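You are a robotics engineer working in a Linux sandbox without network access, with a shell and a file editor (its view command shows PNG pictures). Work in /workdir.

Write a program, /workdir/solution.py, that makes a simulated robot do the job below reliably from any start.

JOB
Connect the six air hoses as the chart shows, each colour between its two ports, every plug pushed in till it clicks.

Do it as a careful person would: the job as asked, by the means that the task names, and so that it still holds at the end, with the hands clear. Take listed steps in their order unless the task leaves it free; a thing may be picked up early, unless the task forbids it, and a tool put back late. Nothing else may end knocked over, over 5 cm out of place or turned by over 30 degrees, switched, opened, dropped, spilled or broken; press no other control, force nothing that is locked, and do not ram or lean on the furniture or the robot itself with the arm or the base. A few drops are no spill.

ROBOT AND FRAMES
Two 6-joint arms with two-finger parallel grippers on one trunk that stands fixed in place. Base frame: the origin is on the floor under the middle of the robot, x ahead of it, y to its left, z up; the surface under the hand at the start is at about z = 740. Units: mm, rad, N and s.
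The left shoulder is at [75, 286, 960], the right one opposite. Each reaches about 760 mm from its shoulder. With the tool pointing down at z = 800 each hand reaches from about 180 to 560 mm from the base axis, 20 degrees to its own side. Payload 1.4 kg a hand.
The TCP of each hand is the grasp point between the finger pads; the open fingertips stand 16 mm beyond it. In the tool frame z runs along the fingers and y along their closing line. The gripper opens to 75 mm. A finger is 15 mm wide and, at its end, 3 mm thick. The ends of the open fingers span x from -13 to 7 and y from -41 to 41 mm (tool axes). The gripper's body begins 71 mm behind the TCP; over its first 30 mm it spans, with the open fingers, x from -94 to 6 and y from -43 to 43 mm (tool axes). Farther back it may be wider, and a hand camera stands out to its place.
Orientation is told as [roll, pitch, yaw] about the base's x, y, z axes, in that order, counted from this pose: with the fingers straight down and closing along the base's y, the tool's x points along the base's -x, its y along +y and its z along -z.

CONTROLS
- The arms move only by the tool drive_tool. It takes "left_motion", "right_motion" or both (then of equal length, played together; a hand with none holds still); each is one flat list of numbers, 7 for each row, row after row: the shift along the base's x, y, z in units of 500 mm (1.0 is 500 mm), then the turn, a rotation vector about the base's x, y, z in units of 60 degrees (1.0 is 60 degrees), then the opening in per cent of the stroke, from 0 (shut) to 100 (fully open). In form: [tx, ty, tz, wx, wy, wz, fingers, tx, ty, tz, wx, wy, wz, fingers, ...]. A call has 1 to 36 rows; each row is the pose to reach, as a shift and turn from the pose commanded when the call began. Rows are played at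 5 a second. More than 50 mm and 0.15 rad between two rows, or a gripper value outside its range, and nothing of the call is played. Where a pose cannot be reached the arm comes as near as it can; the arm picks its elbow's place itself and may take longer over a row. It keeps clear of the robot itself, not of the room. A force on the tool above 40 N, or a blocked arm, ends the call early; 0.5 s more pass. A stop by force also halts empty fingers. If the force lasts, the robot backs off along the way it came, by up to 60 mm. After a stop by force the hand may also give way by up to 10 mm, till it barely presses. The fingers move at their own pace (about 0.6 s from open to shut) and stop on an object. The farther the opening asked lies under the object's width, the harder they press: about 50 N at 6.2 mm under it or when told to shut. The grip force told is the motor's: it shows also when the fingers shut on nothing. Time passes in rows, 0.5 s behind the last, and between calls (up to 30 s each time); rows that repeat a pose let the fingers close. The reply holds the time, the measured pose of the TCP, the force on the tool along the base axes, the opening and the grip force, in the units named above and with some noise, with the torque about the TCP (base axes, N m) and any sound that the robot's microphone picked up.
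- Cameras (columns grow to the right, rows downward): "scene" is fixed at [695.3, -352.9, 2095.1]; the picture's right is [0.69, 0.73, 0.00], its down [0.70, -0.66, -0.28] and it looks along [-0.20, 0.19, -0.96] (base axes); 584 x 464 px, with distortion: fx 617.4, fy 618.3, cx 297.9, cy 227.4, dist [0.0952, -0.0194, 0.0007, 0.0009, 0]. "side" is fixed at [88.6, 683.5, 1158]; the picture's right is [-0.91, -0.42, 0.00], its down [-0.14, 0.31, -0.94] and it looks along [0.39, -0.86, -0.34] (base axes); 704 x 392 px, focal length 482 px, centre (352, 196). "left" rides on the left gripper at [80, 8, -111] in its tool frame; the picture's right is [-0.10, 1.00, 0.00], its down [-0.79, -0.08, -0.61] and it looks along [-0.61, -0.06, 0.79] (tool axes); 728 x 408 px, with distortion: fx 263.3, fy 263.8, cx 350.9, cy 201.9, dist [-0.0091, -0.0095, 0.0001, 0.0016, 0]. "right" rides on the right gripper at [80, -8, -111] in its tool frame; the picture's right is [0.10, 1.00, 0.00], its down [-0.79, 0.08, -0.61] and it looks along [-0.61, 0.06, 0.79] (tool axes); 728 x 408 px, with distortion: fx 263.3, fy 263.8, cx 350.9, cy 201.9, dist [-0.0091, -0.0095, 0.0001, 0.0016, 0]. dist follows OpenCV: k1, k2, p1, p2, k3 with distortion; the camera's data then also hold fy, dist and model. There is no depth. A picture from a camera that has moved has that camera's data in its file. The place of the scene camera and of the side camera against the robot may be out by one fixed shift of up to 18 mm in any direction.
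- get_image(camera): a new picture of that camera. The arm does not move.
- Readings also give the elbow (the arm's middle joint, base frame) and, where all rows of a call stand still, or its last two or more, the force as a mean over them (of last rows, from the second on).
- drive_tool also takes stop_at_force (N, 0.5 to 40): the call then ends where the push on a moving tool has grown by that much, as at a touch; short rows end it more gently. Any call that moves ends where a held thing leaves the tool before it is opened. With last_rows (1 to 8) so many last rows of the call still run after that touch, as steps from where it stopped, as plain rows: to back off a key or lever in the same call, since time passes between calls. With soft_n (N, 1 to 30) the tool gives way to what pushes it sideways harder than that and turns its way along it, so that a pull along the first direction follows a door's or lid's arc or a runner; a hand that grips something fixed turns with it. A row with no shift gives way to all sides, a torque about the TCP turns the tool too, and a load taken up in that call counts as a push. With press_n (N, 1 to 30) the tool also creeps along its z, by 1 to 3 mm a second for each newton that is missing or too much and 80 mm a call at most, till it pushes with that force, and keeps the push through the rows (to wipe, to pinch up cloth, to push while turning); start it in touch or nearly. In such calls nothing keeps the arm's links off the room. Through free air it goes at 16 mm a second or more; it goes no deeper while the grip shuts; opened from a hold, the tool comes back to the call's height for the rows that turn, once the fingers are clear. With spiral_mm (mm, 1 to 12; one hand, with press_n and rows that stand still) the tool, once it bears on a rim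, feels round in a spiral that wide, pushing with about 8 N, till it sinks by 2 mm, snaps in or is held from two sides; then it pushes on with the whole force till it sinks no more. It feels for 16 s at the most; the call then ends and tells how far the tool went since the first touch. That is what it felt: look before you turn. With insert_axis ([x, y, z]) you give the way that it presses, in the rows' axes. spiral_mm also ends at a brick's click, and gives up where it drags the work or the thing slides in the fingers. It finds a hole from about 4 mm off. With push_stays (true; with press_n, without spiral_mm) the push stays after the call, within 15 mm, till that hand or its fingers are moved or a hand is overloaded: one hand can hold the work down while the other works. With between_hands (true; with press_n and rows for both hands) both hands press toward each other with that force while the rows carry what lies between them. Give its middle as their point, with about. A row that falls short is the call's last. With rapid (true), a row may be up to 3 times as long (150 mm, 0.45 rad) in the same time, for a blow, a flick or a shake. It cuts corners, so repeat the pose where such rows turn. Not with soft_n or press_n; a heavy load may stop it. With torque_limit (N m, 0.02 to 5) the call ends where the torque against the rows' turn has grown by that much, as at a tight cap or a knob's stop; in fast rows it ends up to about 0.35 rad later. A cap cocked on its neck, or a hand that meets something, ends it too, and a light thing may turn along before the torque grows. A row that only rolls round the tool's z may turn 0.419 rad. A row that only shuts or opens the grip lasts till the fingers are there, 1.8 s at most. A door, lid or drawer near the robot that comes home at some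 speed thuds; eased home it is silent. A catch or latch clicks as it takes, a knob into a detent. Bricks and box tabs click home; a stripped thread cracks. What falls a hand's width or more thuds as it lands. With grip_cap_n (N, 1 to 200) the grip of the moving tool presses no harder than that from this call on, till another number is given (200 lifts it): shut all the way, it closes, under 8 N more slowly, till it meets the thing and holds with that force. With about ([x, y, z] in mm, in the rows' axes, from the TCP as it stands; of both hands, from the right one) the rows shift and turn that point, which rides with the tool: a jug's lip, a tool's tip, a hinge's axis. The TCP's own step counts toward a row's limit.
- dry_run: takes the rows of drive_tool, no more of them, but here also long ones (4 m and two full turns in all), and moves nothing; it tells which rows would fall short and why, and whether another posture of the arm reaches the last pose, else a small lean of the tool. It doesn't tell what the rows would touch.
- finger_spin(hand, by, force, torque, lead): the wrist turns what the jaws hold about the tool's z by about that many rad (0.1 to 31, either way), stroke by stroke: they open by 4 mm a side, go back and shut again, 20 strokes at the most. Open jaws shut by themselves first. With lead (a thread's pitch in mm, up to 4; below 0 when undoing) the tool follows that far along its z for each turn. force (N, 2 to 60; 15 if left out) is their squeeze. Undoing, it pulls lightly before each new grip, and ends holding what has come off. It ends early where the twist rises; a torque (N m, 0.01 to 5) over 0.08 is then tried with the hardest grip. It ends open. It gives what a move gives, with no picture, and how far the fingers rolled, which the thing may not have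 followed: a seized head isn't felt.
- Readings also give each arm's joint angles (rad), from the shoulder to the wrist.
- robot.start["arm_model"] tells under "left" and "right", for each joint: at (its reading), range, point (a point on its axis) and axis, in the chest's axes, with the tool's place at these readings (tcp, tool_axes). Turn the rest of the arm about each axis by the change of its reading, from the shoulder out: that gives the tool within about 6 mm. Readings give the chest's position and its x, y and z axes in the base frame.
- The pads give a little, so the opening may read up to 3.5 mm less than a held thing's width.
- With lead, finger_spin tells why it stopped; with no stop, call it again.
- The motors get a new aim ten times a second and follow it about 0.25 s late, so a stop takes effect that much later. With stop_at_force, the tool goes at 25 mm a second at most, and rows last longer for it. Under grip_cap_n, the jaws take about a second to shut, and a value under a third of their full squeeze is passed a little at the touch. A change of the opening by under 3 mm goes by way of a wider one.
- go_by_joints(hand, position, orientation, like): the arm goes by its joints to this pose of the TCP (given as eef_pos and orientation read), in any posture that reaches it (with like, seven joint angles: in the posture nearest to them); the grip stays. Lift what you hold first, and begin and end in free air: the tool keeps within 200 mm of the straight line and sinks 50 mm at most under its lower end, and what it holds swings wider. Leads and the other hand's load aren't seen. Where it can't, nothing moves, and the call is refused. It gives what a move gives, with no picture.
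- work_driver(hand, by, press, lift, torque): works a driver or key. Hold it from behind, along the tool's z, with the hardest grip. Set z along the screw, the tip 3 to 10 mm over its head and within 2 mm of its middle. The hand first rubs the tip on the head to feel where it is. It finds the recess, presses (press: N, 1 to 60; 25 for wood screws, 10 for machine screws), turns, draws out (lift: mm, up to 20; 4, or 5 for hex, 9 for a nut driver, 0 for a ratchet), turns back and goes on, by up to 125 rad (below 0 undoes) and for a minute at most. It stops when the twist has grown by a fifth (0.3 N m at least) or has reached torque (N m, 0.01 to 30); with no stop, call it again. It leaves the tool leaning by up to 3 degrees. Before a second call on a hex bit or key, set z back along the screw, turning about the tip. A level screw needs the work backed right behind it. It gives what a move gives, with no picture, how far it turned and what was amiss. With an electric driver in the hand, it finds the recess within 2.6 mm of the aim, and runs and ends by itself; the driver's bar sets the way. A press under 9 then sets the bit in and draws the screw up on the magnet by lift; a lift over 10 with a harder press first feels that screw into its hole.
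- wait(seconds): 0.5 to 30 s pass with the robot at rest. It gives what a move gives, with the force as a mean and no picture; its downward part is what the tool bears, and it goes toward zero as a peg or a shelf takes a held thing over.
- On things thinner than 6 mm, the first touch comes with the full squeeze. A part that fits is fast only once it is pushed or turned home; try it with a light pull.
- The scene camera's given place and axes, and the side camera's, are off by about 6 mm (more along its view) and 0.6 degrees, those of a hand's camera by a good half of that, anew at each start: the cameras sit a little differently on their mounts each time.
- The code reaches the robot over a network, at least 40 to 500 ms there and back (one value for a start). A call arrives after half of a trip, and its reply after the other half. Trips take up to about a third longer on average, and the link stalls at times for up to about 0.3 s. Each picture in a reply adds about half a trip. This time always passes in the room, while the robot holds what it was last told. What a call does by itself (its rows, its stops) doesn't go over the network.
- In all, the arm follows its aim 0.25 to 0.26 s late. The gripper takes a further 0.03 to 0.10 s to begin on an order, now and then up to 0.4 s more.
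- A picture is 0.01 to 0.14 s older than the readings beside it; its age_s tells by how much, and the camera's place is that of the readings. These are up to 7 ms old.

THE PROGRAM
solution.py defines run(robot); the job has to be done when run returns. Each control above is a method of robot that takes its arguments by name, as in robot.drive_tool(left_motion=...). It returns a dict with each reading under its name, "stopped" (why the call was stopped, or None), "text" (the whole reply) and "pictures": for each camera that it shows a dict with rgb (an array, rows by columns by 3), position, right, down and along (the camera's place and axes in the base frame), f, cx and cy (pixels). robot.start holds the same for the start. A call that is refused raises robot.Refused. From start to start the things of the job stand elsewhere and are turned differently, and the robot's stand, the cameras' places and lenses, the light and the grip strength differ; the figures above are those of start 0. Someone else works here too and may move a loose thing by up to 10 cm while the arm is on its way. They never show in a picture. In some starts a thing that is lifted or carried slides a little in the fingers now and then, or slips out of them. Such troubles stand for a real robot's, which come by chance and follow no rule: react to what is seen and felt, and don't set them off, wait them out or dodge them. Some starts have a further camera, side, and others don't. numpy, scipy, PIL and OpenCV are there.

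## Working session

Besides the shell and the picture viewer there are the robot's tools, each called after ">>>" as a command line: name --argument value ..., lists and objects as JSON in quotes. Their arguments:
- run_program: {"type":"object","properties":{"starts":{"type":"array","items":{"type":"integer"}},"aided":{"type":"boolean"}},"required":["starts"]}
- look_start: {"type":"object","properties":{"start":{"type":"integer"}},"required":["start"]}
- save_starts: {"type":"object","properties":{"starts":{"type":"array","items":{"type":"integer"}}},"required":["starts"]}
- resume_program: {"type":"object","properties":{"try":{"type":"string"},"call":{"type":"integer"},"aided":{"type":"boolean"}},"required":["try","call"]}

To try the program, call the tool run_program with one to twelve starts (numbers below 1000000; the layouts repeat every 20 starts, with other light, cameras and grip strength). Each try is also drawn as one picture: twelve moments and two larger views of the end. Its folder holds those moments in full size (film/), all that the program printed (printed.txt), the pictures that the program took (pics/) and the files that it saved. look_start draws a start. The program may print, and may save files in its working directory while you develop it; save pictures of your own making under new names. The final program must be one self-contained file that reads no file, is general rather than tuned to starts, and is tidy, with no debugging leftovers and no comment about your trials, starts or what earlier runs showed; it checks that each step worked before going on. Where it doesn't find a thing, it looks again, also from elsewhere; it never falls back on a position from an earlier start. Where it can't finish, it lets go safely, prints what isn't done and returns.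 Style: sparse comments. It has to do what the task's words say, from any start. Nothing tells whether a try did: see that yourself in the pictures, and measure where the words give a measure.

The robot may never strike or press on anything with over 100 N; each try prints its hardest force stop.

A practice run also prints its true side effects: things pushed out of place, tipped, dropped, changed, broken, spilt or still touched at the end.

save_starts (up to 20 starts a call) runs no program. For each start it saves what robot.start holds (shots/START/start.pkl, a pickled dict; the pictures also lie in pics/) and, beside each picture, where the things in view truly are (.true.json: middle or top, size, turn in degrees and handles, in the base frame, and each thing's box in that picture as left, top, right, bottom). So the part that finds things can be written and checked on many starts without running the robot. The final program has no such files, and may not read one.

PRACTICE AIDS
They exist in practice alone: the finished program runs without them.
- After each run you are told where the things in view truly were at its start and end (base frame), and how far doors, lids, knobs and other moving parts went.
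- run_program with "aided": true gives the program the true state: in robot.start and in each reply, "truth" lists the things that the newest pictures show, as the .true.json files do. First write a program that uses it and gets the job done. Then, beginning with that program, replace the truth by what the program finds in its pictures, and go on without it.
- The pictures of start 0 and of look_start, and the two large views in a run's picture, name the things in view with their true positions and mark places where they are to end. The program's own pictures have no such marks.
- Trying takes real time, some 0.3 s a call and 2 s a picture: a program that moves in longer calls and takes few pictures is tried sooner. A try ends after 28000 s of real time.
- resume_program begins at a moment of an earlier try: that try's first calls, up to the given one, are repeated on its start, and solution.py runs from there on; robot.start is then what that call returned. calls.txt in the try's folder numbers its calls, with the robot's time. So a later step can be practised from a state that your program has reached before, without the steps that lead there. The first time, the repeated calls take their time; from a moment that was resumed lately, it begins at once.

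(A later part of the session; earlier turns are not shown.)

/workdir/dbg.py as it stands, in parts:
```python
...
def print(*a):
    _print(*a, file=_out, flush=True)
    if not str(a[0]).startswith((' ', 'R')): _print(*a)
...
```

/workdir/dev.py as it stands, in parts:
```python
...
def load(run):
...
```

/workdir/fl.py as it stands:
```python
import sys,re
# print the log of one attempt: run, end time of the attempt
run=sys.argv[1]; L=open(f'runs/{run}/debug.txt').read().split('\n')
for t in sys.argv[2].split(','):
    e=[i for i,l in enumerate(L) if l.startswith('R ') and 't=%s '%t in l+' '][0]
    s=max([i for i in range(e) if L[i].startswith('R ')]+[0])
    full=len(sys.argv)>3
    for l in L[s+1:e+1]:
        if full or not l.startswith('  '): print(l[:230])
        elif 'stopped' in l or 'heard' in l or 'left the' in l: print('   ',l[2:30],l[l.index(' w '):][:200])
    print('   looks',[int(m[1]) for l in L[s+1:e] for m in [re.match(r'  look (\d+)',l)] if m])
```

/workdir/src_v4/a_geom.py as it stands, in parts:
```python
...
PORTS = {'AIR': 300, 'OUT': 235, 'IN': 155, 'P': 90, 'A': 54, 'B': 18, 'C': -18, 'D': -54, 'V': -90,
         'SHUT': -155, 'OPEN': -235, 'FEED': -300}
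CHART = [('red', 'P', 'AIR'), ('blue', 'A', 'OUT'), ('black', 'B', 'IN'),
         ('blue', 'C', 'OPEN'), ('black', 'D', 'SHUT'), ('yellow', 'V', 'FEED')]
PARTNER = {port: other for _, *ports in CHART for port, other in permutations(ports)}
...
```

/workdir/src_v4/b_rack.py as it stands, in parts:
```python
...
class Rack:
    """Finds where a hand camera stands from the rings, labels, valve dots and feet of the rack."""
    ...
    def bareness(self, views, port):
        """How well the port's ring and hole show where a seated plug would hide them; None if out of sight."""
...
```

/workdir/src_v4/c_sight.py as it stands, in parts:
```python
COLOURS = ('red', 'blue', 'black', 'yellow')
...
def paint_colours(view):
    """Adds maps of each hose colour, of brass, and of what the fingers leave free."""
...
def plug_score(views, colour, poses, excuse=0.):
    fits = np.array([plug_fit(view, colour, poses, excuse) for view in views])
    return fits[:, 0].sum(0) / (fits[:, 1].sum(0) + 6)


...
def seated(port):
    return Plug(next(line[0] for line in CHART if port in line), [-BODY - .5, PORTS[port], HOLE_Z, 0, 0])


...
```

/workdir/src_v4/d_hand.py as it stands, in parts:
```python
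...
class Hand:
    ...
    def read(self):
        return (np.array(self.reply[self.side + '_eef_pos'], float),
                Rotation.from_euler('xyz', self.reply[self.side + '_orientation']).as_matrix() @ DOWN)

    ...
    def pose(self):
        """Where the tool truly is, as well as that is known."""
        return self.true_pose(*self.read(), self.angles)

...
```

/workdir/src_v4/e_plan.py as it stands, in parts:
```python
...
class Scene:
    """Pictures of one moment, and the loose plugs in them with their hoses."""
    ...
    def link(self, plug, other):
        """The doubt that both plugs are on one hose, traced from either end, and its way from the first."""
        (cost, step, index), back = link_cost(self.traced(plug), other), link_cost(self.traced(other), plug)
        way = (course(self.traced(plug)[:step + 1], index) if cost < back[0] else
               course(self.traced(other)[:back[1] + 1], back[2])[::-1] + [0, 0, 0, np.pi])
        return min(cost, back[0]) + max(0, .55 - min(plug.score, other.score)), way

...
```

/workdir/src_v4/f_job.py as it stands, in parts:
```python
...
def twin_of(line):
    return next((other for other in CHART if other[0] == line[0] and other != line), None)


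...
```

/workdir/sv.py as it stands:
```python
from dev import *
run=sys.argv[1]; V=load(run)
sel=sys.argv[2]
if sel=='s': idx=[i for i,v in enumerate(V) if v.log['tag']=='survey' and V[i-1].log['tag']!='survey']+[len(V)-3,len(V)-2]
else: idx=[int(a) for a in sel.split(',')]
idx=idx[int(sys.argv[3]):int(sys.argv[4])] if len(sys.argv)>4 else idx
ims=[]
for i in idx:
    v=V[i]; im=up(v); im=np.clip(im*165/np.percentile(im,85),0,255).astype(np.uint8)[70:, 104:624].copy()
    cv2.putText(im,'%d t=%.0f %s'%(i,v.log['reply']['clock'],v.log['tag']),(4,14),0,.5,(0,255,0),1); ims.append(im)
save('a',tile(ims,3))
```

View /workdir/v/a.png

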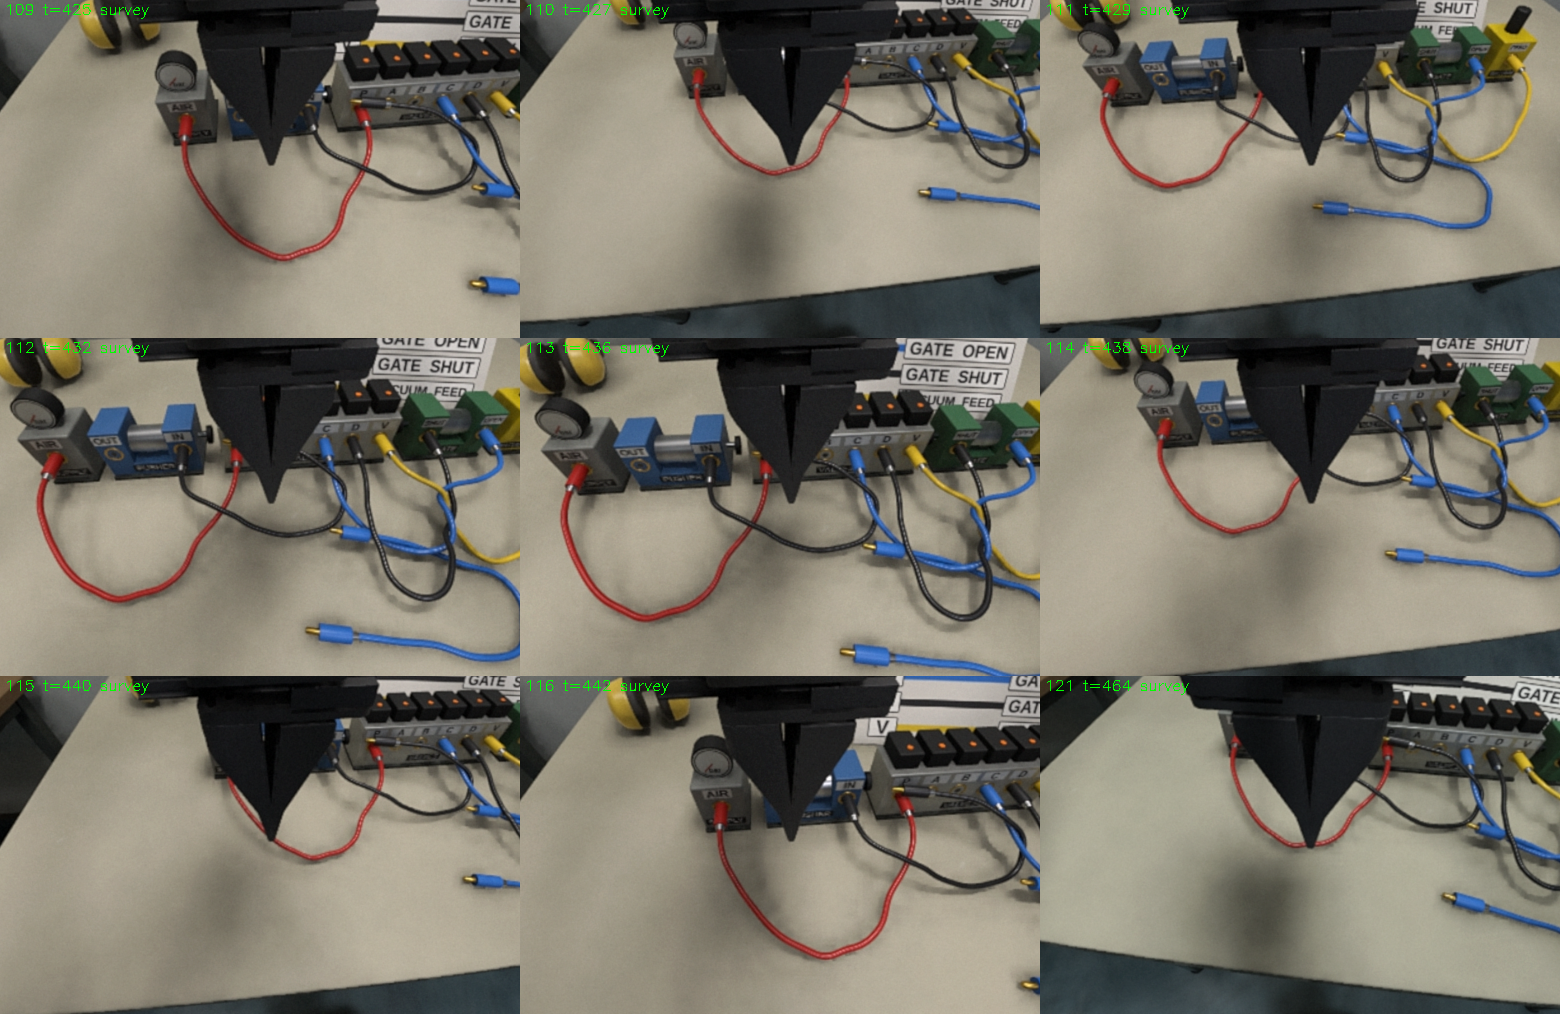

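```bash
cd /workdir && python fl.py 012_start40 838,876 full | grep -v 'step.: 48' | cut -c1-250 | sed -n 1,60p
```

```text
  look 207 call 632 left marks 25 tcp [-112.1    47.75  154.62] [-2.86 -8.74 -0.09] slack [-0.59  1.75 -0.64] [-0.11  0.    0.18] cpu 0.1
  look 208 call 635 left marks 16 tcp [-227.98   66.35  175.15] [ 0.33  0.37 -0.12] slack [-0.32 -0.09 -0.24] [ 0.15  0.06 -0.16] cpu 0.1
  look 209 call 637 left marks 24 tcp [-225.37  214.34  175.52] [0.1  0.42 0.97] slack [ 0.13  0.55 -0.02] [0.12 0.11 0.05] cpu 0.1
  look 210 call 639 left marks 28 tcp [-127.74  185.08  163.12] [-0.4  -0.32  0.59] slack [ 0.11 -0.59  0.45] [-0.01 -0.08 -0.07] cpu 0.1
 loose [array([-39.31, 113.92,   6.95,   0.61,  -0.1 ,   0.64])]
 mate 0.1926722185815859 [-39.31 113.92   6.95   0.61  -0.1 ] 0.6390894085637945
 plan B True right part [-39.31 113.92   6.95   0.61  -0.1 ] score 0.64 cost 7.3 met 3.2 hit 0.2 in 0.6 -13 34 -14 24 0 False entry [-3.45  4.91  0.  ]
 plan B False right part [-78.74  81.95  14.52   0.65   0.  ] score 0.00 cost 9.3 met 0.0 hit 0.0 in 0.0 -7 28.0 0 21 0 False entry [0. 0. 0.]
 exit [-21.63  -0.53   0.  ]
  drive call 641 t=811.7 right at [-56.84 112.58  77.49] [-15.37 -27.48  43.5 ] lag [-0.62 -0.82 -1.39] [-0.54  0.15  0.18] F [ 2.2  1.5 -0.3] w 0.0 38.4 {'opening': 0}  
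  look 211 call 642 right marks 17 tcp [-57.76 113.73  76.73] [-15.2  -27.35  43.99] slack [ 0.03 -0.15 -0.4 ] [-0.03  0.    0.16] cpu 0.1
 refit [-38.22 114.05   7.     0.66   0.  ] 0.59
  drive call 643 t=813.5 right at [-58.31 109.04  34.9 ] [-16.72 -32.75  46.74] lag [-0.67 -0.05 -1.97] [-0.35  0.06  0.29] F [-0.6  1.   0.9] w 0.0 38.6 {'step': 12}  
  drive call 644 t=814.3 right at [-55.87 106.87  33.57] [-16.52 -32.75  46.84] lag [ 0.75 -1.58 -1.09] [-0.38 -0.13  0.19] F [-2.7 -0.3  1.2] w 0.0 38.3 {'step': 6.0}  
  drive call 645 t=815.6 right at [-60.47 109.75  31.17] [-15.32 -32.56  47.12] lag [ 5.35 -4.58  1.41] [-0.92 -0.99 -0.77] F [-2.   3.2  1.1] w 23.7 0.0 {'opening': 24, 'hold': 1}  
  look 212 call 646 right marks 10 tcp [-60.47 112.07  30.71] [-15.23 -32.7   47.18] slack [ 0.12  1.   -1.11] [-0.03 -0.12  0.19] cpu 0.1
 refit [-40.41 112.79   7.     0.66   0.  ] 0.51
  drive call 647 t=817.0 right at [-58.84 108.01  31.17] [-15.2  -32.77  46.81] lag [ 7.62 -8.51  4.73] [-1.73 -1.98 -1.45] F [-1.2  6.  -1.5] w 23.6 0.0 {'step': 6.0}  
 beside [-2.29  3.99 12.39]
  drive call 648 t=818.2 right at [-57.19 106.62  23.01] [-16.   -33.37  46.81] lag [  8.21 -11.1    0.54] [-2.52 -2.11 -1.69] F [-4.   2.1  3. ] w 23.5 0.1 {'step': 6.0}  
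 short [-0.63  2.6   4.22] [-4.   2.1  3. ]
  drive call 649 t=819.1 right at [-56.83 107.    20.01] [-16.11 -33.43  46.81] lag [  7.81 -11.5    0.54] [-2.5  -2.   -1.62] F [-6.3  1.2  4. ] w 23.6 0.0   
  drive call 650 t=820.4 right at [-54.43 104.86  20.37] [-16.68 -33.55  46.7 ] lag [ 5.41 -9.3   0.14] [-2.27 -1.57 -1.18] F [-4.9  1.7  3.5] w 12.5 50.2 {'opening': 0, 'hold': 1}  
  look 213 call 651 right marks 9 tcp [-54.51 106.23  21.05] [-16.7  -33.71  46.72] slack [ 0.19  1.54 -1.13] [ 0.01 -0.27  0.21] cpu 0.1
 width 12.5
 nose [-26.32   0.    34.5 ]
  drive call 652 t=824.2 right at [-55.52  36.64  62.64] [  5.51 -34.66  -2.6 ] lag [ -0.67 -18.93  -4.19] [-4.51  0.81 -0.63] F [-4.5  2.7  1. ] w 12.5 50.3 {'step': 25}  
  look 214 call 653 right marks 18 tcp [-56.72  37.8   63.26] [  5.92 -34.64  -2.67] slack [-0.58  1.94 -0.39] [ 0.17 -0.24  0.32] cpu 0.1
 spot [-98.    23.     7.    -0.73   0.  ]
  drive call 654 t=831.4 right at [-90.92  52.22  36.55] [  8.53 -34.42 -47.83] lag [-19.94 -18.43  -7.25] [-4.71  5.3   1.31] F [3.2 3.  2.5] w 12.5 49.8 {'step': 25, 'stop_at_force': 14}  
  drive call 655 t=833.2 right at [-96.31  44.25  20.67] [  5.63 -35.27 -45.98] lag [-34.09 -28.55  -8.89] [-7.16  9.41  2.38] F [2.6 2.9 3.4] w 12.5 49.9 {'step': 6.0}  
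  drive call 656 t=834.5 right at [-115.96   27.53   16.65] [ -2.94 -34.75 -39.79] lag [-13.99 -11.55  -3.69] [-2.38  4.24  1.05] F [2.1 1.9 3.3] w 42.7 0.9 {'opening': 42, 'hold': 1}  
  drive call 657 t=836.3 right at [-154.58   30.14  138.84] [ -3.43 -35.16 -39.4 ] lag [-1.38 -2.62  1.18] [ 0.56  0.05 -0.1 ] F [ 0.8 -0.1 -2. ] w 42.5 0.1 {'step': 30}  
  drive call 658 t=837.6 right at [-154.48   30.14  140.11] [ -3.2  -35.16 -39.46] lag [-1.48 -2.62 -0.12] [ 0.41  0.17 -0.18] F [ 0.7  0.7 -2. ] w 0.0 34.3 {'opening': 0, 'hold': 1}  
R B r cost 7.3 connect  FAILED t=838 
   looks [207, 208, 209, 210, 211, 212, 213, 214]
  look 215 call 660 right marks 20 tcp [-128.78    0.13  159.65] [ 0.02 -0.63 -0.67] slack [-0.26  0.22  0.4 ] [-0.05 -0.01 -0.04] cpu 0.1
  look 216 call 662 right marks 18 tcp [-227.45   27.43  173.51] [-0.08 -0.24  0.21] slack [-0.13 -0.39 -0.48] [-0.03  0.05 -0.05] cpu 0.1
  look 217 call 664 right marks 25 tcp [-225.55  173.93  176.85] [ 0.48 -0.48  0.5 ] slack [0.   0.39 0.65] [ 0.04  0.   -0.01] cpu 0.1
  look 218 call 668 right marks 25 tcp [-154.18  155.64  160.5 ] [ 1.43 -1.7  -0.19] slack [ 0.2   0.77 -0.24] [0.12 0.03 0.  ] cpu 0.1
 loose [array([-72.01,  71.06,  48.62,  -0.74,   0.22,   0.69])]
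 mate 0.23294118053880164 [-72.01  71.06  48.62  -0.74   0.22] 0.6946391544780429
 plan B True right part [-72.01  71.06  48.62  -0.74   0.22] score 0.69 cost 0.3 met 0.3 hit 0.0 in 0.0 -10 28.0 0 24 0 False entry [0. 0. 0.]
 exit [-13.31  12.11   0.  ]
  drive call 669 t=851.6 right at [-87.67  76.69 115.57] [ -0.8  -39.05 -42.34] lag [ 5.44  3.75 -2.37] [-0.55 -1.5   0.46] F [0.  1.9 1.6] w 0.0 34.9 {'opening': 0}  
  look 219 call 670 right marks 20 tcp [-88.77  76.46 117.23] [ -0.68 -39.06 -42.36] slack [ 0.57 -0.21  1.72] [ 0.12 -0.01 -0.02] cpu 0.1
 refit [-71.71  70.91  48.48  -0.8    0.26] 0.65
  drive call 671 t=853.3 right at [-83.33  79.24  71.17] [ -0.67 -43.19 -44.75] lag [ 6.67  5.15 -2.4 ] [-0.3  -1.83  0.09] F [-2.3 -2.6  0.1] w 0.0 34.4 {'step': 12}  
  drive call 672 t=854.8 right at [-82.22  80.65  71.41] [ -0.21 -43.38 -45.31] lag [ 5.57  3.75 -2.7 ] [-0.41 -1.46  0.35] F [-2.3 -2.8  0.2] w 24.0 0.2 {'opening': 24, 'hold': 1}  
  look 220 call 673 right marks 11 tcp [-82.05  79.08  70.83] [  0.07 -43.46 -45.63] slack [ 1.71 -1.87  0.75] [ 0.13 -0.19 -0.13] cpu 0.1
 refit [-71.2   71.26  48.83  -0.8    0.26] 0.59
  drive call 674 t=855.9 right at [-80.36  80.61  71.51] [  0.01 -43.39 -45.72] lag [ 4.85  4.63 -2.88] [-0.24 -1.28  0.17] F [-3.4 -5.1  0.8] w 24.0 0.0 {'step': 6.0}  
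 beside [ 0.77 -0.88 15.85]
  drive call 675 t=857.2 right at [-80.45  80.93  56.69] [  0.09 -43.23 -46.08] lag [ 3.98  5.01 -3.84] [-0.21 -1.17  0.3 ] F [-3.1 -3.9  0.1] w 24.0 0.0 {'step': 6.0}  
 short [ 0.68 -0.56  1.03] [-3.1 -3.9  0.1]
  drive call 676 t=858.0 right at [-80.65  81.12  55.79] [  0.09 -43.23 -46.08] lag [ 4.18  4.81 -3.97] [-0.21 -1.17  0.3 ] F [-1.  -1.1  0.9] w 24.0 0.0   
  drive call 677 t=859.3 right at [-80.85  81.5   55.39] [  0.09 -43.23 -46.08] lag [ 4.38  4.41 -3.57] [-0.21 -1.17  0.3 ] F [ 0.7 -0.2  1.5] w 12.3 50.4 {'opening': 0, 'hold': 1}  
  look 221 call 678 right marks 9 tcp [-81.68  82.49  55.45] [  0.24 -43.25 -46.05] slack [ 1.95 -1.44  0.53] [ 0.11 -0.21 -0.13] cpu 0.1
 width 12.3
 nose [-29.13   0.    25.99]
```

```bash
cd /workdir && python fl.py 012_start50 71 full | sed -n '/ plan/,$p' | cut -c1-250;  python fl.py 012_start56 437 full | sed -n '/ plan/,$p' | cut -c1-250
```

```text
 plan OUT True left part [-53.87 206.36   7.     0.09   0.  ] score 0.80 cost 0.0 met 0.0 hit 0.0 in 0.0 -10 28.0 0 24 0 False entry [0. 0. 0.]
 plan A True left part [-49.78 136.49   7.     0.06   0.  ] score 0.78 cost 0.0 met 0.0 hit 0.0 in 0.0 -10 28.0 0 24 0 False entry [0. 0. 0.]
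 exit [-17.92  -1.68   0.  ]
  drive call 40 t=58.1 left at [-65.67 205.7   76.13] [ -0.18 -27.76   4.9 ] lag [-0.08 -0.44 -1.92] [ 0.18 -0.21  0.53] F [-0.9  0.9  0.1] w 0.0 46.0 {'opening': 0}  
  look 18 call 41 left marks 28 tcp [-64.22 205.9   76.41] [ -0.29 -28.03   4.99] slack [0.2  0.42 0.4 ] [-0.05 -0.13  0.  ] cpu 0.1
 refit [-54.22 206.34   7.     0.06   0.  ] 0.78
  drive call 42 t=60.0 left at [-67.05 205.42  32.6 ] [  0.07 -28.12   4.1 ] lag [ 0.42 -0.22 -1.55] [ 0.11 -0.11 -0.32] F [-0.3 -0.1  2.3] w 0.0 46.1 {'step': 12}  
  drive call 43 t=61.3 left at [-67.16 205.71  32.6 ] [  0.07 -28.11   4.1 ] lag [ 0.52 -0.52 -1.55] [ 0.11 -0.11 -0.32] F [-0.6  0.   1.8] w 24.2 0.1 {'opening': 24, 'hold': 1}  
  look 19 call 44 left marks 18 tcp [-66.47 205.33  31.57] [  0.13 -28.45   4.14] slack [ 0.07  0.26 -0.21] [ 0.01 -0.29  0.05] cpu 0.1
 refit [-54.48 206.52   7.     0.07   0.  ] 0.75
 beside [-0.65  0.01 15.06]
  drive call 45 t=63.0 left at [-66.52 205.73  16.87] [  0.28 -28.1    3.77] lag [ 0.57 -0.53 -1.11] [-0.14 -0.03 -0.4 ] F [-2.7 -0.4  3.9] w 24.2 0.0 {'step': 6.0}  
 short [-0.09  0.   -0.44] [-2.7 -0.4  3.9]
  drive call 46 t=64.3 left at [-66.03 205.35  16.85] [  0.05 -28.15   3.77] lag [ 0.07 -0.13 -1.11] [ 0.06  0.03 -0.29] F [-1.9 -0.9  1.1] w 12.5 60.5 {'opening': 0, 'hold': 1}  
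  look 20 call 47 left marks 17 tcp [-65.25 204.66  16.  ] [  0.06 -28.39   3.73] slack [-0.05 -0.35 -0.52] [ 0.01 -0.38  0.01] cpu 0.1
 width 12.5
 nose [-28.84   0.    25.8 ]
  drive call 48 t=66.9 left at [-71.94 230.82  81.33] [  0.07 -28.41   0.4 ] lag [0. 0. 0.] [0. 0. 0.] F [ 2.4  0.6 -1.2] w 0.0 45.7 {'step': 25} stopped in row 8 (left hand): the held thing left the tool; the commanded pose is no
  drive call 49 t=68.2 left at [-72.24 230.74  81.44] [ -0.04 -28.4    0.51] lag [ 0.3  0.1 -0.1] [ 0.1  -0.   -0.06] F [ 1.  -0.3 -0.4] w 23.0 0.0 {'opening': 23, 'hold': 1}  
  drive call 50 t=69.5 left at [-111.63  230.7   139.47] [  0.06 -28.57   0.8 ] lag [-0.64  0.01  0.55] [-0.09  0.16 -0.34] F [ 2.9  0.1 -0.6] w 23.0 0.2 {'step': 30}  
  drive call 51 t=70.8 left at [-112.54  230.7   139.17] [  0.06 -28.51   0.92] lag [0.26 0.01 0.85] [-0.1   0.1  -0.45] F [ 2.1 -0.6 -0.6] w 0.0 46.1 {'opening': 0, 'hold': 1}  
R OUT l cost 0.0 connect  FAILED t=71 
   looks [0, 1, 2, 3, 4, 5, 6, 7, 8, 9, 10, 11, 12, 13, 14, 15, 16, 17, 18, 19, 20]
 plan A True left part [-42.74 135.4    7.     5.97   0.  ] score 0.48 cost 7.8 met 3.2 hit 0.4 in 0.1 -10 28.0 14 21 -3 False entry [0. 0. 0.]
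 plan A False left part [-129.53  162.6    10.6    -0.31    0.  ] score 0.00 cost 9.7 met 0.4 hit 0.0 in 0.0 -7 12 0 21 0 False entry [0. 0. 0.]
 exit [-19.89  -3.05   0.  ]
  drive call 284 t=421.7 left at [-57.88 133.93  75.57] [ 15.72 -26.85 -25.07] lag [ 0.58 -0.19  0.19] [-0.06 -0.24 -0.09] F [-0.9  0.1  0.9] w 0.0 35.2 {'opening': 0}  
  look 96 call 285 left marks 25 tcp [-58.19 133.95  74.39] [ 15.73 -26.75 -25.36] slack [-0.01 -0.01 -0.26] [ 0.02 -0.01 -0.1 ] cpu 0.1
 refit [-42.75 135.78   7.     5.97   0.  ] 0.74
  drive call 286 t=423.9 left at [-56.02 134.28  35.51] [ 15.76 -26.82 -25.29] lag [-1.01 -0.17 -0.73] [-0.19 -0.5   0.05] F [ 0.4 -1.2  0.5] w 0.0 35.9 {'step': 12}  
  drive call 287 t=425.3 left at [-59.01 133.81  32.56] [ 15.36 -26.89 -25.3 ] lag [1.99 0.33 2.27] [ 0.16 -0.6   0.24] F [ 0.2 -1.5 -0.7] w 21.0 0.2 {'opening': 21, 'hold': 1}  
  look 97 call 288 left marks 17 tcp [-58.28 134.61  31.21] [ 15.52 -26.9  -25.46] slack [-0.24  0.21 -1.18] [ 0.04 -0.15 -0.12] cpu 0.1
 refit [-42.86 135.46   7.     6.02   0.  ] 0.69
 beside [-1.88  0.96 12.98]
  drive call 289 t=427.3 left at [-55.81 132.63  20.9 ] [ 15.72 -27.2  -22.46] lag [0.37 0.86 0.09] [ 0.29 -0.52  0.34] F [-4.6  1.8  2.4] w 21.0 0.0 {'step': 6.0}  
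 short [ 1.52 -0.48  2.1 ] [-4.6  1.8  2.4]
  drive call 290 t=428.3 left at [-56.03 131.75  19.79] [ 15.72 -27.2  -22.47] lag [ 0.57  1.76 -0.91] [ 0.29 -0.52  0.34] F [-0.4 -1.   3.2] w 21.0 0.1   
  drive call 291 t=429.7 left at [-55.73 132.24  19.29] [ 15.78 -27.19 -22.41] lag [ 0.27  1.26 -0.41] [ 0.25 -0.5   0.25] F [-2.3  0.4  2.8] w 12.4 53.3 {'opening': 0, 'hold': 1}  
  look 98 call 292 left marks 16 tcp [-54.53 132.67  19.56] [ 15.87 -27.35 -22.58] slack [-0.13  0.08 -1.  ] [ 0.01 -0.35 -0.16] cpu 0.1
 width 12.4
 nose [-26.32   0.    29.49]
  drive call 293 t=432.8 left at [-71.93  80.11  85.08] [  5.89 -28.3   -8.16] lag [0. 0. 0.] [0. 0. 0.] F [ 2.7 -2.6 -1.1] w 0.0 40.3 {'step': 25} stopped in row 9 (left hand): the held thing left the tool; the commanded pose is 
  drive call 294 t=434.2 left at [-72.62  81.22  84.91] [  5.9  -28.31  -8.05] lag [ 0.7 -1.1  0.2] [-0.    0.   -0.11] F [-0.5 -0.1 -1.1] w 23.1 0.2 {'opening': 23, 'hold': 1}  
  drive call 295 t=435.6 left at [-112.74   80.82  140.39] [  5.53 -28.74  -8.3 ] lag [ 0.08  0.42 -0.38] [0.37 0.38 0.42] F [ 2.3 -2.6 -0.7] w 23.1 0.0 {'step': 30}  
  drive call 296 t=437.0 left at [-112.95   81.2   140.3 ] [  5.82 -28.85  -8.3 ] lag [ 0.28  0.02 -0.28] [0.14 0.53 0.28] F [0.3 0.1 0.1] w 0.0 41.3 {'opening': 0, 'hold': 1}  
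R A l cost 7.8 connect  FAILED t=437 
   looks [92, 93, 94, 95, 96, 97, 98]
```

```bash
cd /workdir && awk '/R A l cost 7.8/,/R D .*move/' runs/012_start50/debug.txt | sed -n '/ plan/,$p' | cut -c1-250 | head -60
```

```text
 plan D True left part [-132.73 -156.63    7.     -1.      0.  ] score 0.56 cost 41.5 met 34.9 hit 0.2 in 3.2 -13 28.0 -14 18 0 False entry [33.18 -7.13  0.  ]
 plan D True left part [-137.48 -143.87   15.41   -0.87    0.06] score 0.55 cost 18.1 met 12.7 hit 0.0 in 2.9 -13 34 -14 18 0 False entry [ -2.13 -25.37   0.  ]
 plan D True right part [-113.16 -186.11    8.49    1.93    0.21] score 0.46 cost 29.5 met 22.0 hit 0.6 in 1.8 -13 34 0 18 0 False entry [-18.96  -0.73   0.  ]
 plan D False left part [-189.12  -73.23   10.6    -1.      0.  ] score 0.00 cost 10.4 met 0.2 hit 0.0 in 0.0 -7 28.0 0 21 0 False entry [0. 0. 0.]
 plan D False right part [-195.9   -61.82   14.14   -0.97    0.  ] score 0.00 cost 11.1 met 0.4 hit 0.0 in 0.0 -7 28.0 0 21 0 True entry [0. 0. 0.]
 plan D False right part [ -95.74 -222.52   11.36    2.25    0.  ] score 0.00 cost 29.1 met 19.2 hit 0.0 in 0.5 -7 12 0 21 0 False entry [-4.66 -3.78  0.  ]
 exit [-21.91  39.42   0.  ]
  drive call 461 t=589.8 left at [-193.41  -64.51   78.4 ] [  0.64 -27.66 -57.05] lag [-0.63 -1.24 -0.54] [-0.59  0.29 -0.37] F [-0.8  0.3  1.6] w 0.0 40.6 {'opening': 0}  
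  look 157 call 462 left marks 14 tcp [-193.68  -62.2    75.59] [  1.21 -27.34 -57.43] slack [-0.34  0.36 -0.4 ] [ 0.51 -0.27 -0.09] cpu 0.1
  drive call 463 t=591.7 left at [-193.94  -65.04   36.6 ] [  0.18 -27.91 -57.24] lag [-0.54 -1.85 -0.21] [-0.8   0.31 -0.35] F [ 1.  -0.7  1.3] w 0.0 40.5 {'step': 12}  
  drive call 464 t=593.0 left at [-194.12  -65.22   36.39] [ -0.11 -28.02 -57.23] lag [-0.34 -1.65 -0.01] [-0.57  0.15 -0.22] F [-0.3 -1.3  1.6] w 21.1 0.1 {'opening': 21, 'hold': 1}  
  look 158 call 465 left marks 10 tcp [-193.6   -64.47   35.44] [ -0.19 -28.03 -57.18] slack [-0.15  0.32 -0.75] [ 0.57 -0.29 -0.1 ] cpu 0.1
 beside [ 0.07  0.52 14.96]
  drive call 466 t=594.7 left at [-194.21  -66.3    21.79] [  0.09 -28.26 -57.5 ] lag [-0.11 -1.08 -0.77] [-0.42  0.33  0.11] F [0.8 0.3 3.4] w 21.1 0.1 {'step': 6.0}  
 short [-0.22 -0.61  0.89] [0.8 0.3 3.4]
  drive call 467 t=596.7 left at [-193.71  -66.09   20.89] [  0.1  -28.2  -57.38] lag [-0.61 -1.28  0.13] [-0.47  0.3  -0.01] F [-0.1  0.   0.3] w 4.7 29.0 {'opening': 2, 'hold': 1}  
  look 159 call 468 left marks 11 tcp [-193.13  -64.59   19.91] [  0.04 -28.28 -57.28] slack [ 0.06  0.59 -1.09] [ 0.57 -0.33 -0.07] cpu 0.1
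 width 4.7
 spot [-122.     -4.63    7.      0.      0.  ]
  drive call 469 t=605.9 left at [-232.4    -5.91   30.13] [  0.74 -27.37  -0.9 ] lag [ 1.02 -0.84  0.58] [-0.63 -0.61  0.57] F [0.7 0.8 1. ] w 4.7 28.8 {'step': 25, 'stop_at_force': 14}  
  drive call 470 t=607.0 left at [-230.94   -6.04   19.55] [ -0.1  -28.29   0.18] lag [ 0.29 -1.55 -0.05] [-0.58 -0.36  0.42] F [-0.9 -0.7  5.1] w 4.7 29.0 {'step': 6.0}  
  drive call 471 t=609.1 left at [-231.13   -6.44   19.85] [ -0.1  -28.29   0.01] lag [ 0.49 -1.15 -0.35] [-0.58 -0.36  0.6 ] F [ 0.  -0.4 -1.2] w 41.7 0.0 {'opening': 42, 'hold': 1}  
  drive call 472 t=610.0 left at [-233.66   -6.72   24.94] [ -0.16 -28.28   0.24] lag [-37.29   0.24 115.59] [-0.03 -0.11 -0.18] F [ 1.6 -1.7 -0.7] w 41.7 0.1 {'step': 30}  ["left hand out of reach, approached as far as the arm can: row 1 (row 1: the
  drive call 473 t=611.6 left at [-233.75   -6.51   25.25] [ -0.27 -28.28   0.24] lag [-37.19   0.04 115.29] [ 0.07 -0.11 -0.13] F [-0.3  0.2 -0.9] w 4.7 60.5 {'opening': 0, 'hold': 1}  
R still held 4.7
  drive call 474 t=612.9 left at [-232.62   -5.54   22.16] [  0.03 -28.18  -0.05] lag [0. 0. 0.] [0. 0. 0.] F [-0.1 -0.9  2.7] w 4.7 60.3 {'stop_at_force': 10} stopped in row 1 (left hand): the force on the tool changed by as much as was asked; the c
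  drive call 475 t=614.2 left at [-232.55   -6.55   22.66] [ -0.12 -28.35   0.3 ] lag [-0.1  1.  -0.5] [ 0.11  0.17 -0.29] F [-0.5  1.2  0.9] w 54.6 0.1 {'opening': 55, 'hold': 1}  
  drive call 476 t=615.1 left at [-232.78   -6.95   22.75] [ -0.12 -28.46   0.3 ] lag [-39.6    0.35 117.78] [-0.07  0.01  0.02] F [0.7 0.5 0.3] w 54.6 0.0 {'step': 30}  ["left hand out of reach, approached as far as the arm can: row 1 (row 1: the ar
  drive call 477 t=616.4 left at [-233.25   -6.36   22.77] [ -0.06 -28.35   0.36] lag [-39.1   -0.25 117.78] [-0.13 -0.1  -0.06] F [ 0.9 -1.   0.5] w 4.7 59.7 {'opening': 0, 'hold': 1}  
R still held 4.7
  drive call 478 t=617.7 left at [-232.45   -5.68   20.67] [  0.12 -28.41   0.07] lag [0. 0. 0.] [0. 0. 0.] F [-0.5 -0.7  2.9] w 4.7 59.5 {'stop_at_force': 10} stopped in row 1 (left hand): the force on the tool changed by as much as was asked; the c
  drive call 479 t=619.4 left at [-233.06   -6.07   20.2 ] [ -0.13 -28.59   0.37] lag [0.6 0.4 0.5] [ 0.21  0.16 -0.18] F [-1.8  0.  -0.1] w 74.9 0.2 {'opening': 75.0, 'hold': 1}  
  drive call 480 t=620.3 left at [-233.48   -6.36   22.1 ] [ -0.19 -28.7    0.31] lag [-39.38   0.23 118.46] [-0.03  0.01  0.1 ] F [ 1.1 -1.6 -1.7] w 74.9 0.1 {'step': 30}  ["left hand out of reach, approached as far as the arm can: row 1 (row 1: the
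  drive call 481 t=621.8 left at [-233.46   -6.45   22.58] [ -0.18 -28.47   0.48] lag [-39.38   0.33 117.96] [-0.04 -0.22 -0.07] F [-0.3  0.1 -0.4] w 4.3 59.8 {'opening': 0, 'hold': 1}  
R still held 4.3
  drive call 482 t=623.0 left at [-233.24   -5.69   20.39] [  0.24 -28.36  -0.05] lag [0. 0. 0.] [0. 0. 0.] F [-0.2 -0.7  2.7] w 4.3 60.0 {'stop_at_force': 10} stopped in row 1 (left hand): the force on the tool changed by as much as was asked; the c
  drive call 483 t=624.5 left at [-233.33   -6.19   19.89] [  0.12 -28.36   0.18] lag [0.1 0.5 0.5] [ 0.1  -0.   -0.18] F [ 1.  -0.1 -0.7] w 74.9 0.0 {'opening': 75.0, 'hold': 1}  
R D l cost 10.4 move   t=624 
```

```bash
cd /workdir && cat > m30.py <<'E'
from dev import *
import os
rack=Rack()
out=[]
for run in sorted(os.listdir('runs')):
    if not run.startswith(('011','012')): continue
    V=load(run); i=0
    while i<len(V):
        if all(v.log['tag']=='survey' for v in V[i:i+4]) and len(V[i:i+4])==4 and all(abs(v.tcp[2]-168)<25 for v in V[i:i+4]):
            vs=[paint_colours(v) for v in V[i:i+4]]
            for port in PORTS:
                b=rack.bareness(vs,port)
                if b is None: continue
                s=seated(port); near=[v for v in vs if v.placed and abs(v.p[1]-PORTS[port])<260]
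                out.append((run,i,port,port in vs[0].log['filled'],b,plug_score(near,s.colour,s.pose[None],.4)[0],s.colour))
            for v in vs: del v.maps, v.free, v.rgb
            i+=4
        else: i+=1
pickle.dump(out,open('m30.pkl','wb'))
for c in COLOURS:
    for f in (True,False):
        a=np.array([(o[4],o[5]) for o in out if o[3]==f and o[6]==c])
        print(c,f,len(a),'bare',np.percentile(a[:,0],[0,1,50,99,100]),'score',np.percentile(a[:,1],[0,1,10,50,90,99,100]))
print([o for o in out if o[3] and o[4]>.33])
E
time python m30.py
```

```text
red True 182 bare [-0.02  0.03  0.21  0.44  0.57] score [0.24 0.28 0.47 0.62 0.67 0.7  0.73]
red False 363 bare [0.38 0.8  0.88 0.92 0.93] score [-0.12 -0.12 -0.1  -0.06  0.05  0.11  0.61]
blue True 659 bare [-0.05 -0.    0.13  0.21  0.22] score [0.2  0.28 0.4  0.53 0.63 0.67 0.7 ]
blue False 516 bare [-0.18  0.38  0.87  0.92  0.93] score [-0.14 -0.12 -0.1  -0.06  0.07  0.11  0.15]
black True 732 bare [-0.03  0.01  0.16  0.31  0.38] score [-0.04  0.09  0.2   0.33  0.43  0.51  0.55]
black False 591 bare [0.39 0.6  0.86 0.92 0.93] score [-0.2  -0.17 -0.14 -0.08  0.09  0.15  0.17]
yellow True 160 bare [0.05 0.07 0.2  0.26 0.27] score [0.27 0.29 0.33 0.58 0.65 0.67 0.68]
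yellow False 365 bare [0.79 0.81 0.88 0.92 0.94] score [-0.17 -0.13 -0.11 -0.07  0.21  0.24  0.25]
[('012_start40', 109, 'P', True, np.float32(0.36472467), np.float64(0.5910509299301715), 'red'), ('012_start40', 113, 'P', True, np.float32(0.4403612), np.float64(0.6252208100340587), 'red'), ('012_start40', 138, 'P', True, np.float32(0.38810194), np.float64(0.5827631529687458), 'red'), ('012_start40', 142, 'P', True, np.float32(0.38808233), np.float64(0.5807430045365448), 'red'), ('012_start40', 146, 'P', True, np.float32(0.4403397), np.float64(0.5761963682904073), 'red'), ('012_start40', 163, 'P', True, np.float32(0.33686846), np.float64(0.4969900024539644), 'red'), ('012_start40', 167, 'P', True, np.float32(0.5670425), np.float64(0.5431741831094997), 'red'), ('012_start53', 121, 'D', True, np.float32(0.37957457), np.float64(0.192297943796885), 'black')]
real	0m34.317s
user	0m32.223s
sys	0m2.556s
```

```bash
cd /workdir && cat > m31.py <<'E'
from dev import *
import os,re
# replay mate decisions with the twin unfinished and show the margin
for run in sorted(os.listdir('runs')):
    if not run.startswith(tuple(sys.argv[1:])): continue
    V=load(run); L=open(f'runs/{run}/debug.txt').read().split('\n'); last=None; row=[]
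    for k,l in enumerate(L):
        m=re.match(r'  look (\d+)',l)
        if m: last=int(m[1])
        if l.startswith(' mate'):
            nxt=next(x for x in L[k:] if x.startswith((' plan','R ','  drive')))
            if not nxt.startswith(' plan'): continue
            port=nxt.split()[1]; line=next(c for c in CHART if port in c); twin=twin_of(line)
            filled=V[last].log['filled']
            if not twin or filled>=set(twin[1:]): continue
            vs=[paint_colours(v) for v in V[last-3:last+1]]
            sc=Scene([v for v in vs if v.placed],filled,[line[0]])
            s=sc.seated[PARTNER[port]]
            d=sorted(round(float(sc.link(p,s)[0]),2) for p in sc.plugs)
            row.append('%s %s'%(port,d[:3]))
            for v in vs: del v.maps, v.free, v.rgb
    print(run,' | '.join(row),flush=True)
E
time python m31.py 011 012
```

```text
011_start23 A [0.11, 1.21, 1.62] | IN [0.16, 1.31, 1.7]
011_start24 A [0.11, 1.19, 1.61] | IN [0.17, 1.15, 1.54]
011_start26 A [0.12, 1.4, 1.47] | IN [0.18, 1.3, 1.66]
011_start27 D [0.15, 1.14, 1.33] | OPEN [0.12, 1.5, 1.86]
011_start28 C [0.1, 1.31, 1.56] | D [0.22, 1.1, 1.45]
011_start29 A [0.11, 1.07, 1.46] | IN [0.15, 1.32, 1.66]
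011_start31 B [0.14, 1.32] | OPEN [0.12, 1.38, 1.78]
011_start32 OPEN [0.11, 1.11, 1.63] | B [0.2, 1.46, 1.86]
011_start34 A [0.15, 1.35, 1.46] | A [0.16, 1.06, 1.15] | IN [0.21, 1.27, 1.56]
011_start37 A [0.12, 1.22, 1.63] | B [0.18, 1.1, 1.51]
012_start40 D [0.17, 0.94, 1.06] | C [0.16, 0.6, 0.81]
012_start41 C [2.5, 2.52] | B [0.13, 1.0, 1.34]
012_start42 D [0.17, 1.23, 1.44] | OPEN [0.13, 1.5, 1.94]
012_start45 A [0.11, 1.19, 1.55] | IN [0.22, 1.45, 1.61]
012_start50 B [0.13, 1.27, 1.62] | OPEN [0.13, 1.04, 1.49]
012_start53 D [0.21, 1.06, 1.32] | OUT [0.11, 0.72, 0.74]
012_start55 D [0.17, 0.71, 1.08] | C [0.15, 1.27, 1.67]
012_start56 B [0.14, 1.45, 1.87] | C [0.1, 1.79, 2.2]
012_start58 A [0.12, 1.07, 1.48] | IN [0.15, 1.31, 1.51]
012_start59 OPEN [0.12, 1.22, 1.51] | D [0.26, 1.26, 1.67]
real	1m30.223s
user	1m29.800s
sys	0m0.595s
```

```bash
cd /workdir && python fl.py 012_start40 876,922 full | sed -n '/ nose \[/,/^R/p' | cut -c1-220; python sv.py 012_start40 208,210,214,216,218,222
```

```text
 nose [-29.13   0.    25.99]
  drive call 679 t=862.9 right at [-54.55  28.59  58.71] [  4.16 -27.75  -2.61] lag [  1.61 -10.74  -4.77] [-3.69 -0.18  0.61] F [-2.6  2.3  0.7] w 12.3 50.2 {'step': 25}  
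  look 222 call 680 right marks 17 tcp [-57.57  32.98  58.  ] [  4.42 -27.63  -2.29] slack [-0.7   1.72 -0.08] [ 0.2  -0.13  0.24] cpu 0.1
 spot [-98.    23.     7.    -0.73   0.  ]
  drive call 681 t=870.2 right at [-108.35   31.89   34.53] [  0.7  -26.62 -42.38] lag [ 1.39 -0.97 -3.79] [-1.39 -0.58  0.3 ] F [-0.4  0.   2. ] w 12.3 50.2 {'step': 25, 'stop_at_force': 14}  
  drive call 682 t=871.5 right at [-106.38   31.51   19.26] [  0.38 -27.83 -42.01] lag [ 0.7  -1.59 -4.12] [-1.74 -0.51  0.49] F [-0.7  0.   4.1] w 12.3 49.7 {'step': 6.0}  
  drive call 683 t=873.2 right at [-105.47   32.69   19.91] [  0.72 -27.84 -42.35] lag [-0.2  -2.79 -4.82] [-1.96 -0.31  0.66] F [-1.  -1.   1.1] w 42.3 0.7 {'opening': 42, 'hold': 1}  
  drive call 684 t=874.8 right at [-149.83   28.34  139.26] [ -0.6  -27.12 -41.62] lag [4.39 4.37 1.03] [ 0.4  -1.31 -0.14] F [ 0.9  0.4 -1.3] w 42.3 0.1 {'step': 30}  
  drive call 685 t=876.1 right at [-149.22   28.65  141.1 ] [ -0.55 -26.78 -41.81] lag [ 3.79  4.07 -0.87] [ 0.13 -1.53  0.  ] F [-0.1 -1.1 -0.9] w 0.0 38.4 {'opening': 0, 'hold': 1}  
R B r cost 0.3 connect  FAILED t=876 
 nose [-26.84   0.    24.47]
  drive call 704 t=898.9 right at [-50.53  25.22  55.04] [  2.73 -28.55  -2.04] lag [ 0.32 -7.29 -1.26] [-2.41  0.57  0.73] F [-3.5  0.   1.1] w 12.6 50.0 {'step': 25}  
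  look 230 call 705 right marks 17 tcp [-51.65  26.59  54.94] [  3.1  -28.62  -2.13] slack [-0.49  0.66 -0.26] [ 0.08 -0.19  0.15] cpu 0.1
  drive call 706 t=900.5 right at [-42.84  20.51  51.69] [  0.56 -27.7    0.34] lag [-0.11 -9.67  1.06] [-2.87  0.3   0.18] F [-3.3  0.2  1.1] w 12.6 50.3 {'step': 4}  
  drive call 707 t=901.5 right at [-38.54  18.1   53.51] [  0.16 -27.69   0.17] lag [ 0.24 -9.68  1.47] [-3.01  0.02 -0.07] F [-3.2  0.4  0.7] w 12.6 50.1 {'step': 3}  
  look 231 call 708 right marks 16 tcp [-39.11  18.47  53.37] [  0.3  -27.62   0.14] slack [-0.66  0.78 -0.68] [ 0.13 -0.17  0.18] cpu 0.1
 nose at [-3.6   0.53 -1.15]
  drive call 709 t=904.9 right at [-32.22  16.05  54.64] [ -1.1  -26.46   0.44] lag [32.72 -7.61 14.35] [-1.6  -7.78 -1.9 ] F [-13.3   2.    2.2] w 12.6 50.4 {'step': 4}  
 entered [ 2.72 -2.15 -0.3 ]
  drive call 710 t=907.0 right at [-45.83  24.07  54.22] [  2.36 -29.02  -1.11] lag [-3.43 -6.14 -0.46] [-2.05  1.05 -0.05] F [-1.6 -1.   1.1] w 12.5 50.4 {'step': 12}  
  look 232 call 711 right marks 17 tcp [-45.49  23.1   54.21] [  2.37 -29.14  -1.27] slack [-0.08  0.05 -0.78] [ 0.04 -0.29  0.06] cpu 0.1
  drive call 712 t=908.3 right at [-43.63  20.3   56.24] [  0.54 -28.    -0.73] lag [-2.92 -8.35 -0.4 ] [-2.54  1.05  0.46] F [-4.1 -0.5  0.8] w 12.5 49.9 {'step': 4}  
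  drive call 713 t=909.4 right at [-39.67  18.75  55.09] [ -0.12 -27.8    0.17] lag [-1.48 -9.06  0.66] [-2.42  0.86  0.35] F [-3.1  0.1  0. ] w 12.5 50.2 {'step': 3}  
  look 233 call 714 right marks 18 tcp [-40.65  20.01  55.4 ] [  0.02 -27.81   0.18] slack [-0.73  0.86 -0.68] [ 0.07 -0.29  0.12] cpu 0.1
 nose at [-5.19  1.8   1.05]
  drive call 715 t=912.8 right at [-26.78  16.61  57.93] [ -0.19 -27.37  -0.09] lag [25.42 -7.46 12.16] [-1.79 -6.02 -1.41] F [-5.   3.5  0.9] w 12.5 49.8 {'step': 4}  
 entered [ 8.31 -1.53  3.53]
  drive call 716 t=915.2 right at [-18.53  15.01  57.94] [ -0.64 -27.64  -0.21] lag [56.66 -6.26 29.25] [ -0.89 -13.95  -3.41] F [-18.4   2.4   4.6] w 12.5 50.0 {'step': 5}  ['heard: snap']
 pushed [16.6  -3.39  3.72] 23 True
  drive call 717 t=916.9 right at [-23.86  17.8   56.4 ] [  0.05 -27.87   0.14] lag [-0.91 -8.67  0.09] [-2.44  0.78  0.18] F [1.7 2.5 4.1] w 12.5 49.7 {'step': 15}  
  drive call 718 t=919.5 right at [-23.54  19.29  56.66] [  0.38 -27.99  -0.26] lag [ -1.21 -10.17  -0.21] [-2.74  0.9   0.42] F [-0.3  1.  -0.3] w 22.5 0.1 {'opening': 23, 'hold': 1}  
  drive call 719 t=921.1 right at [-89.94  21.95 136.4 ] [  1.15 -28.12  -0.18] lag [-0.14 -2.76  3.59] [-0.67  0.13 -0.45] F [ 2.9  2.5 -0.5] w 22.5 0.1 {'step': 30}  
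  drive call 720 t=922.4 right at [-89.54  21.47 136.4 ] [  1.15 -28.12  -0.3 ] lag [-0.54 -2.26  3.59] [-0.67  0.13 -0.34] F [ 1.5  1.3 -0.4] w 0.0 38.8 {'opening': 0, 'hold': 1}  
R B r cost 2.0 connect  in t=922 
```

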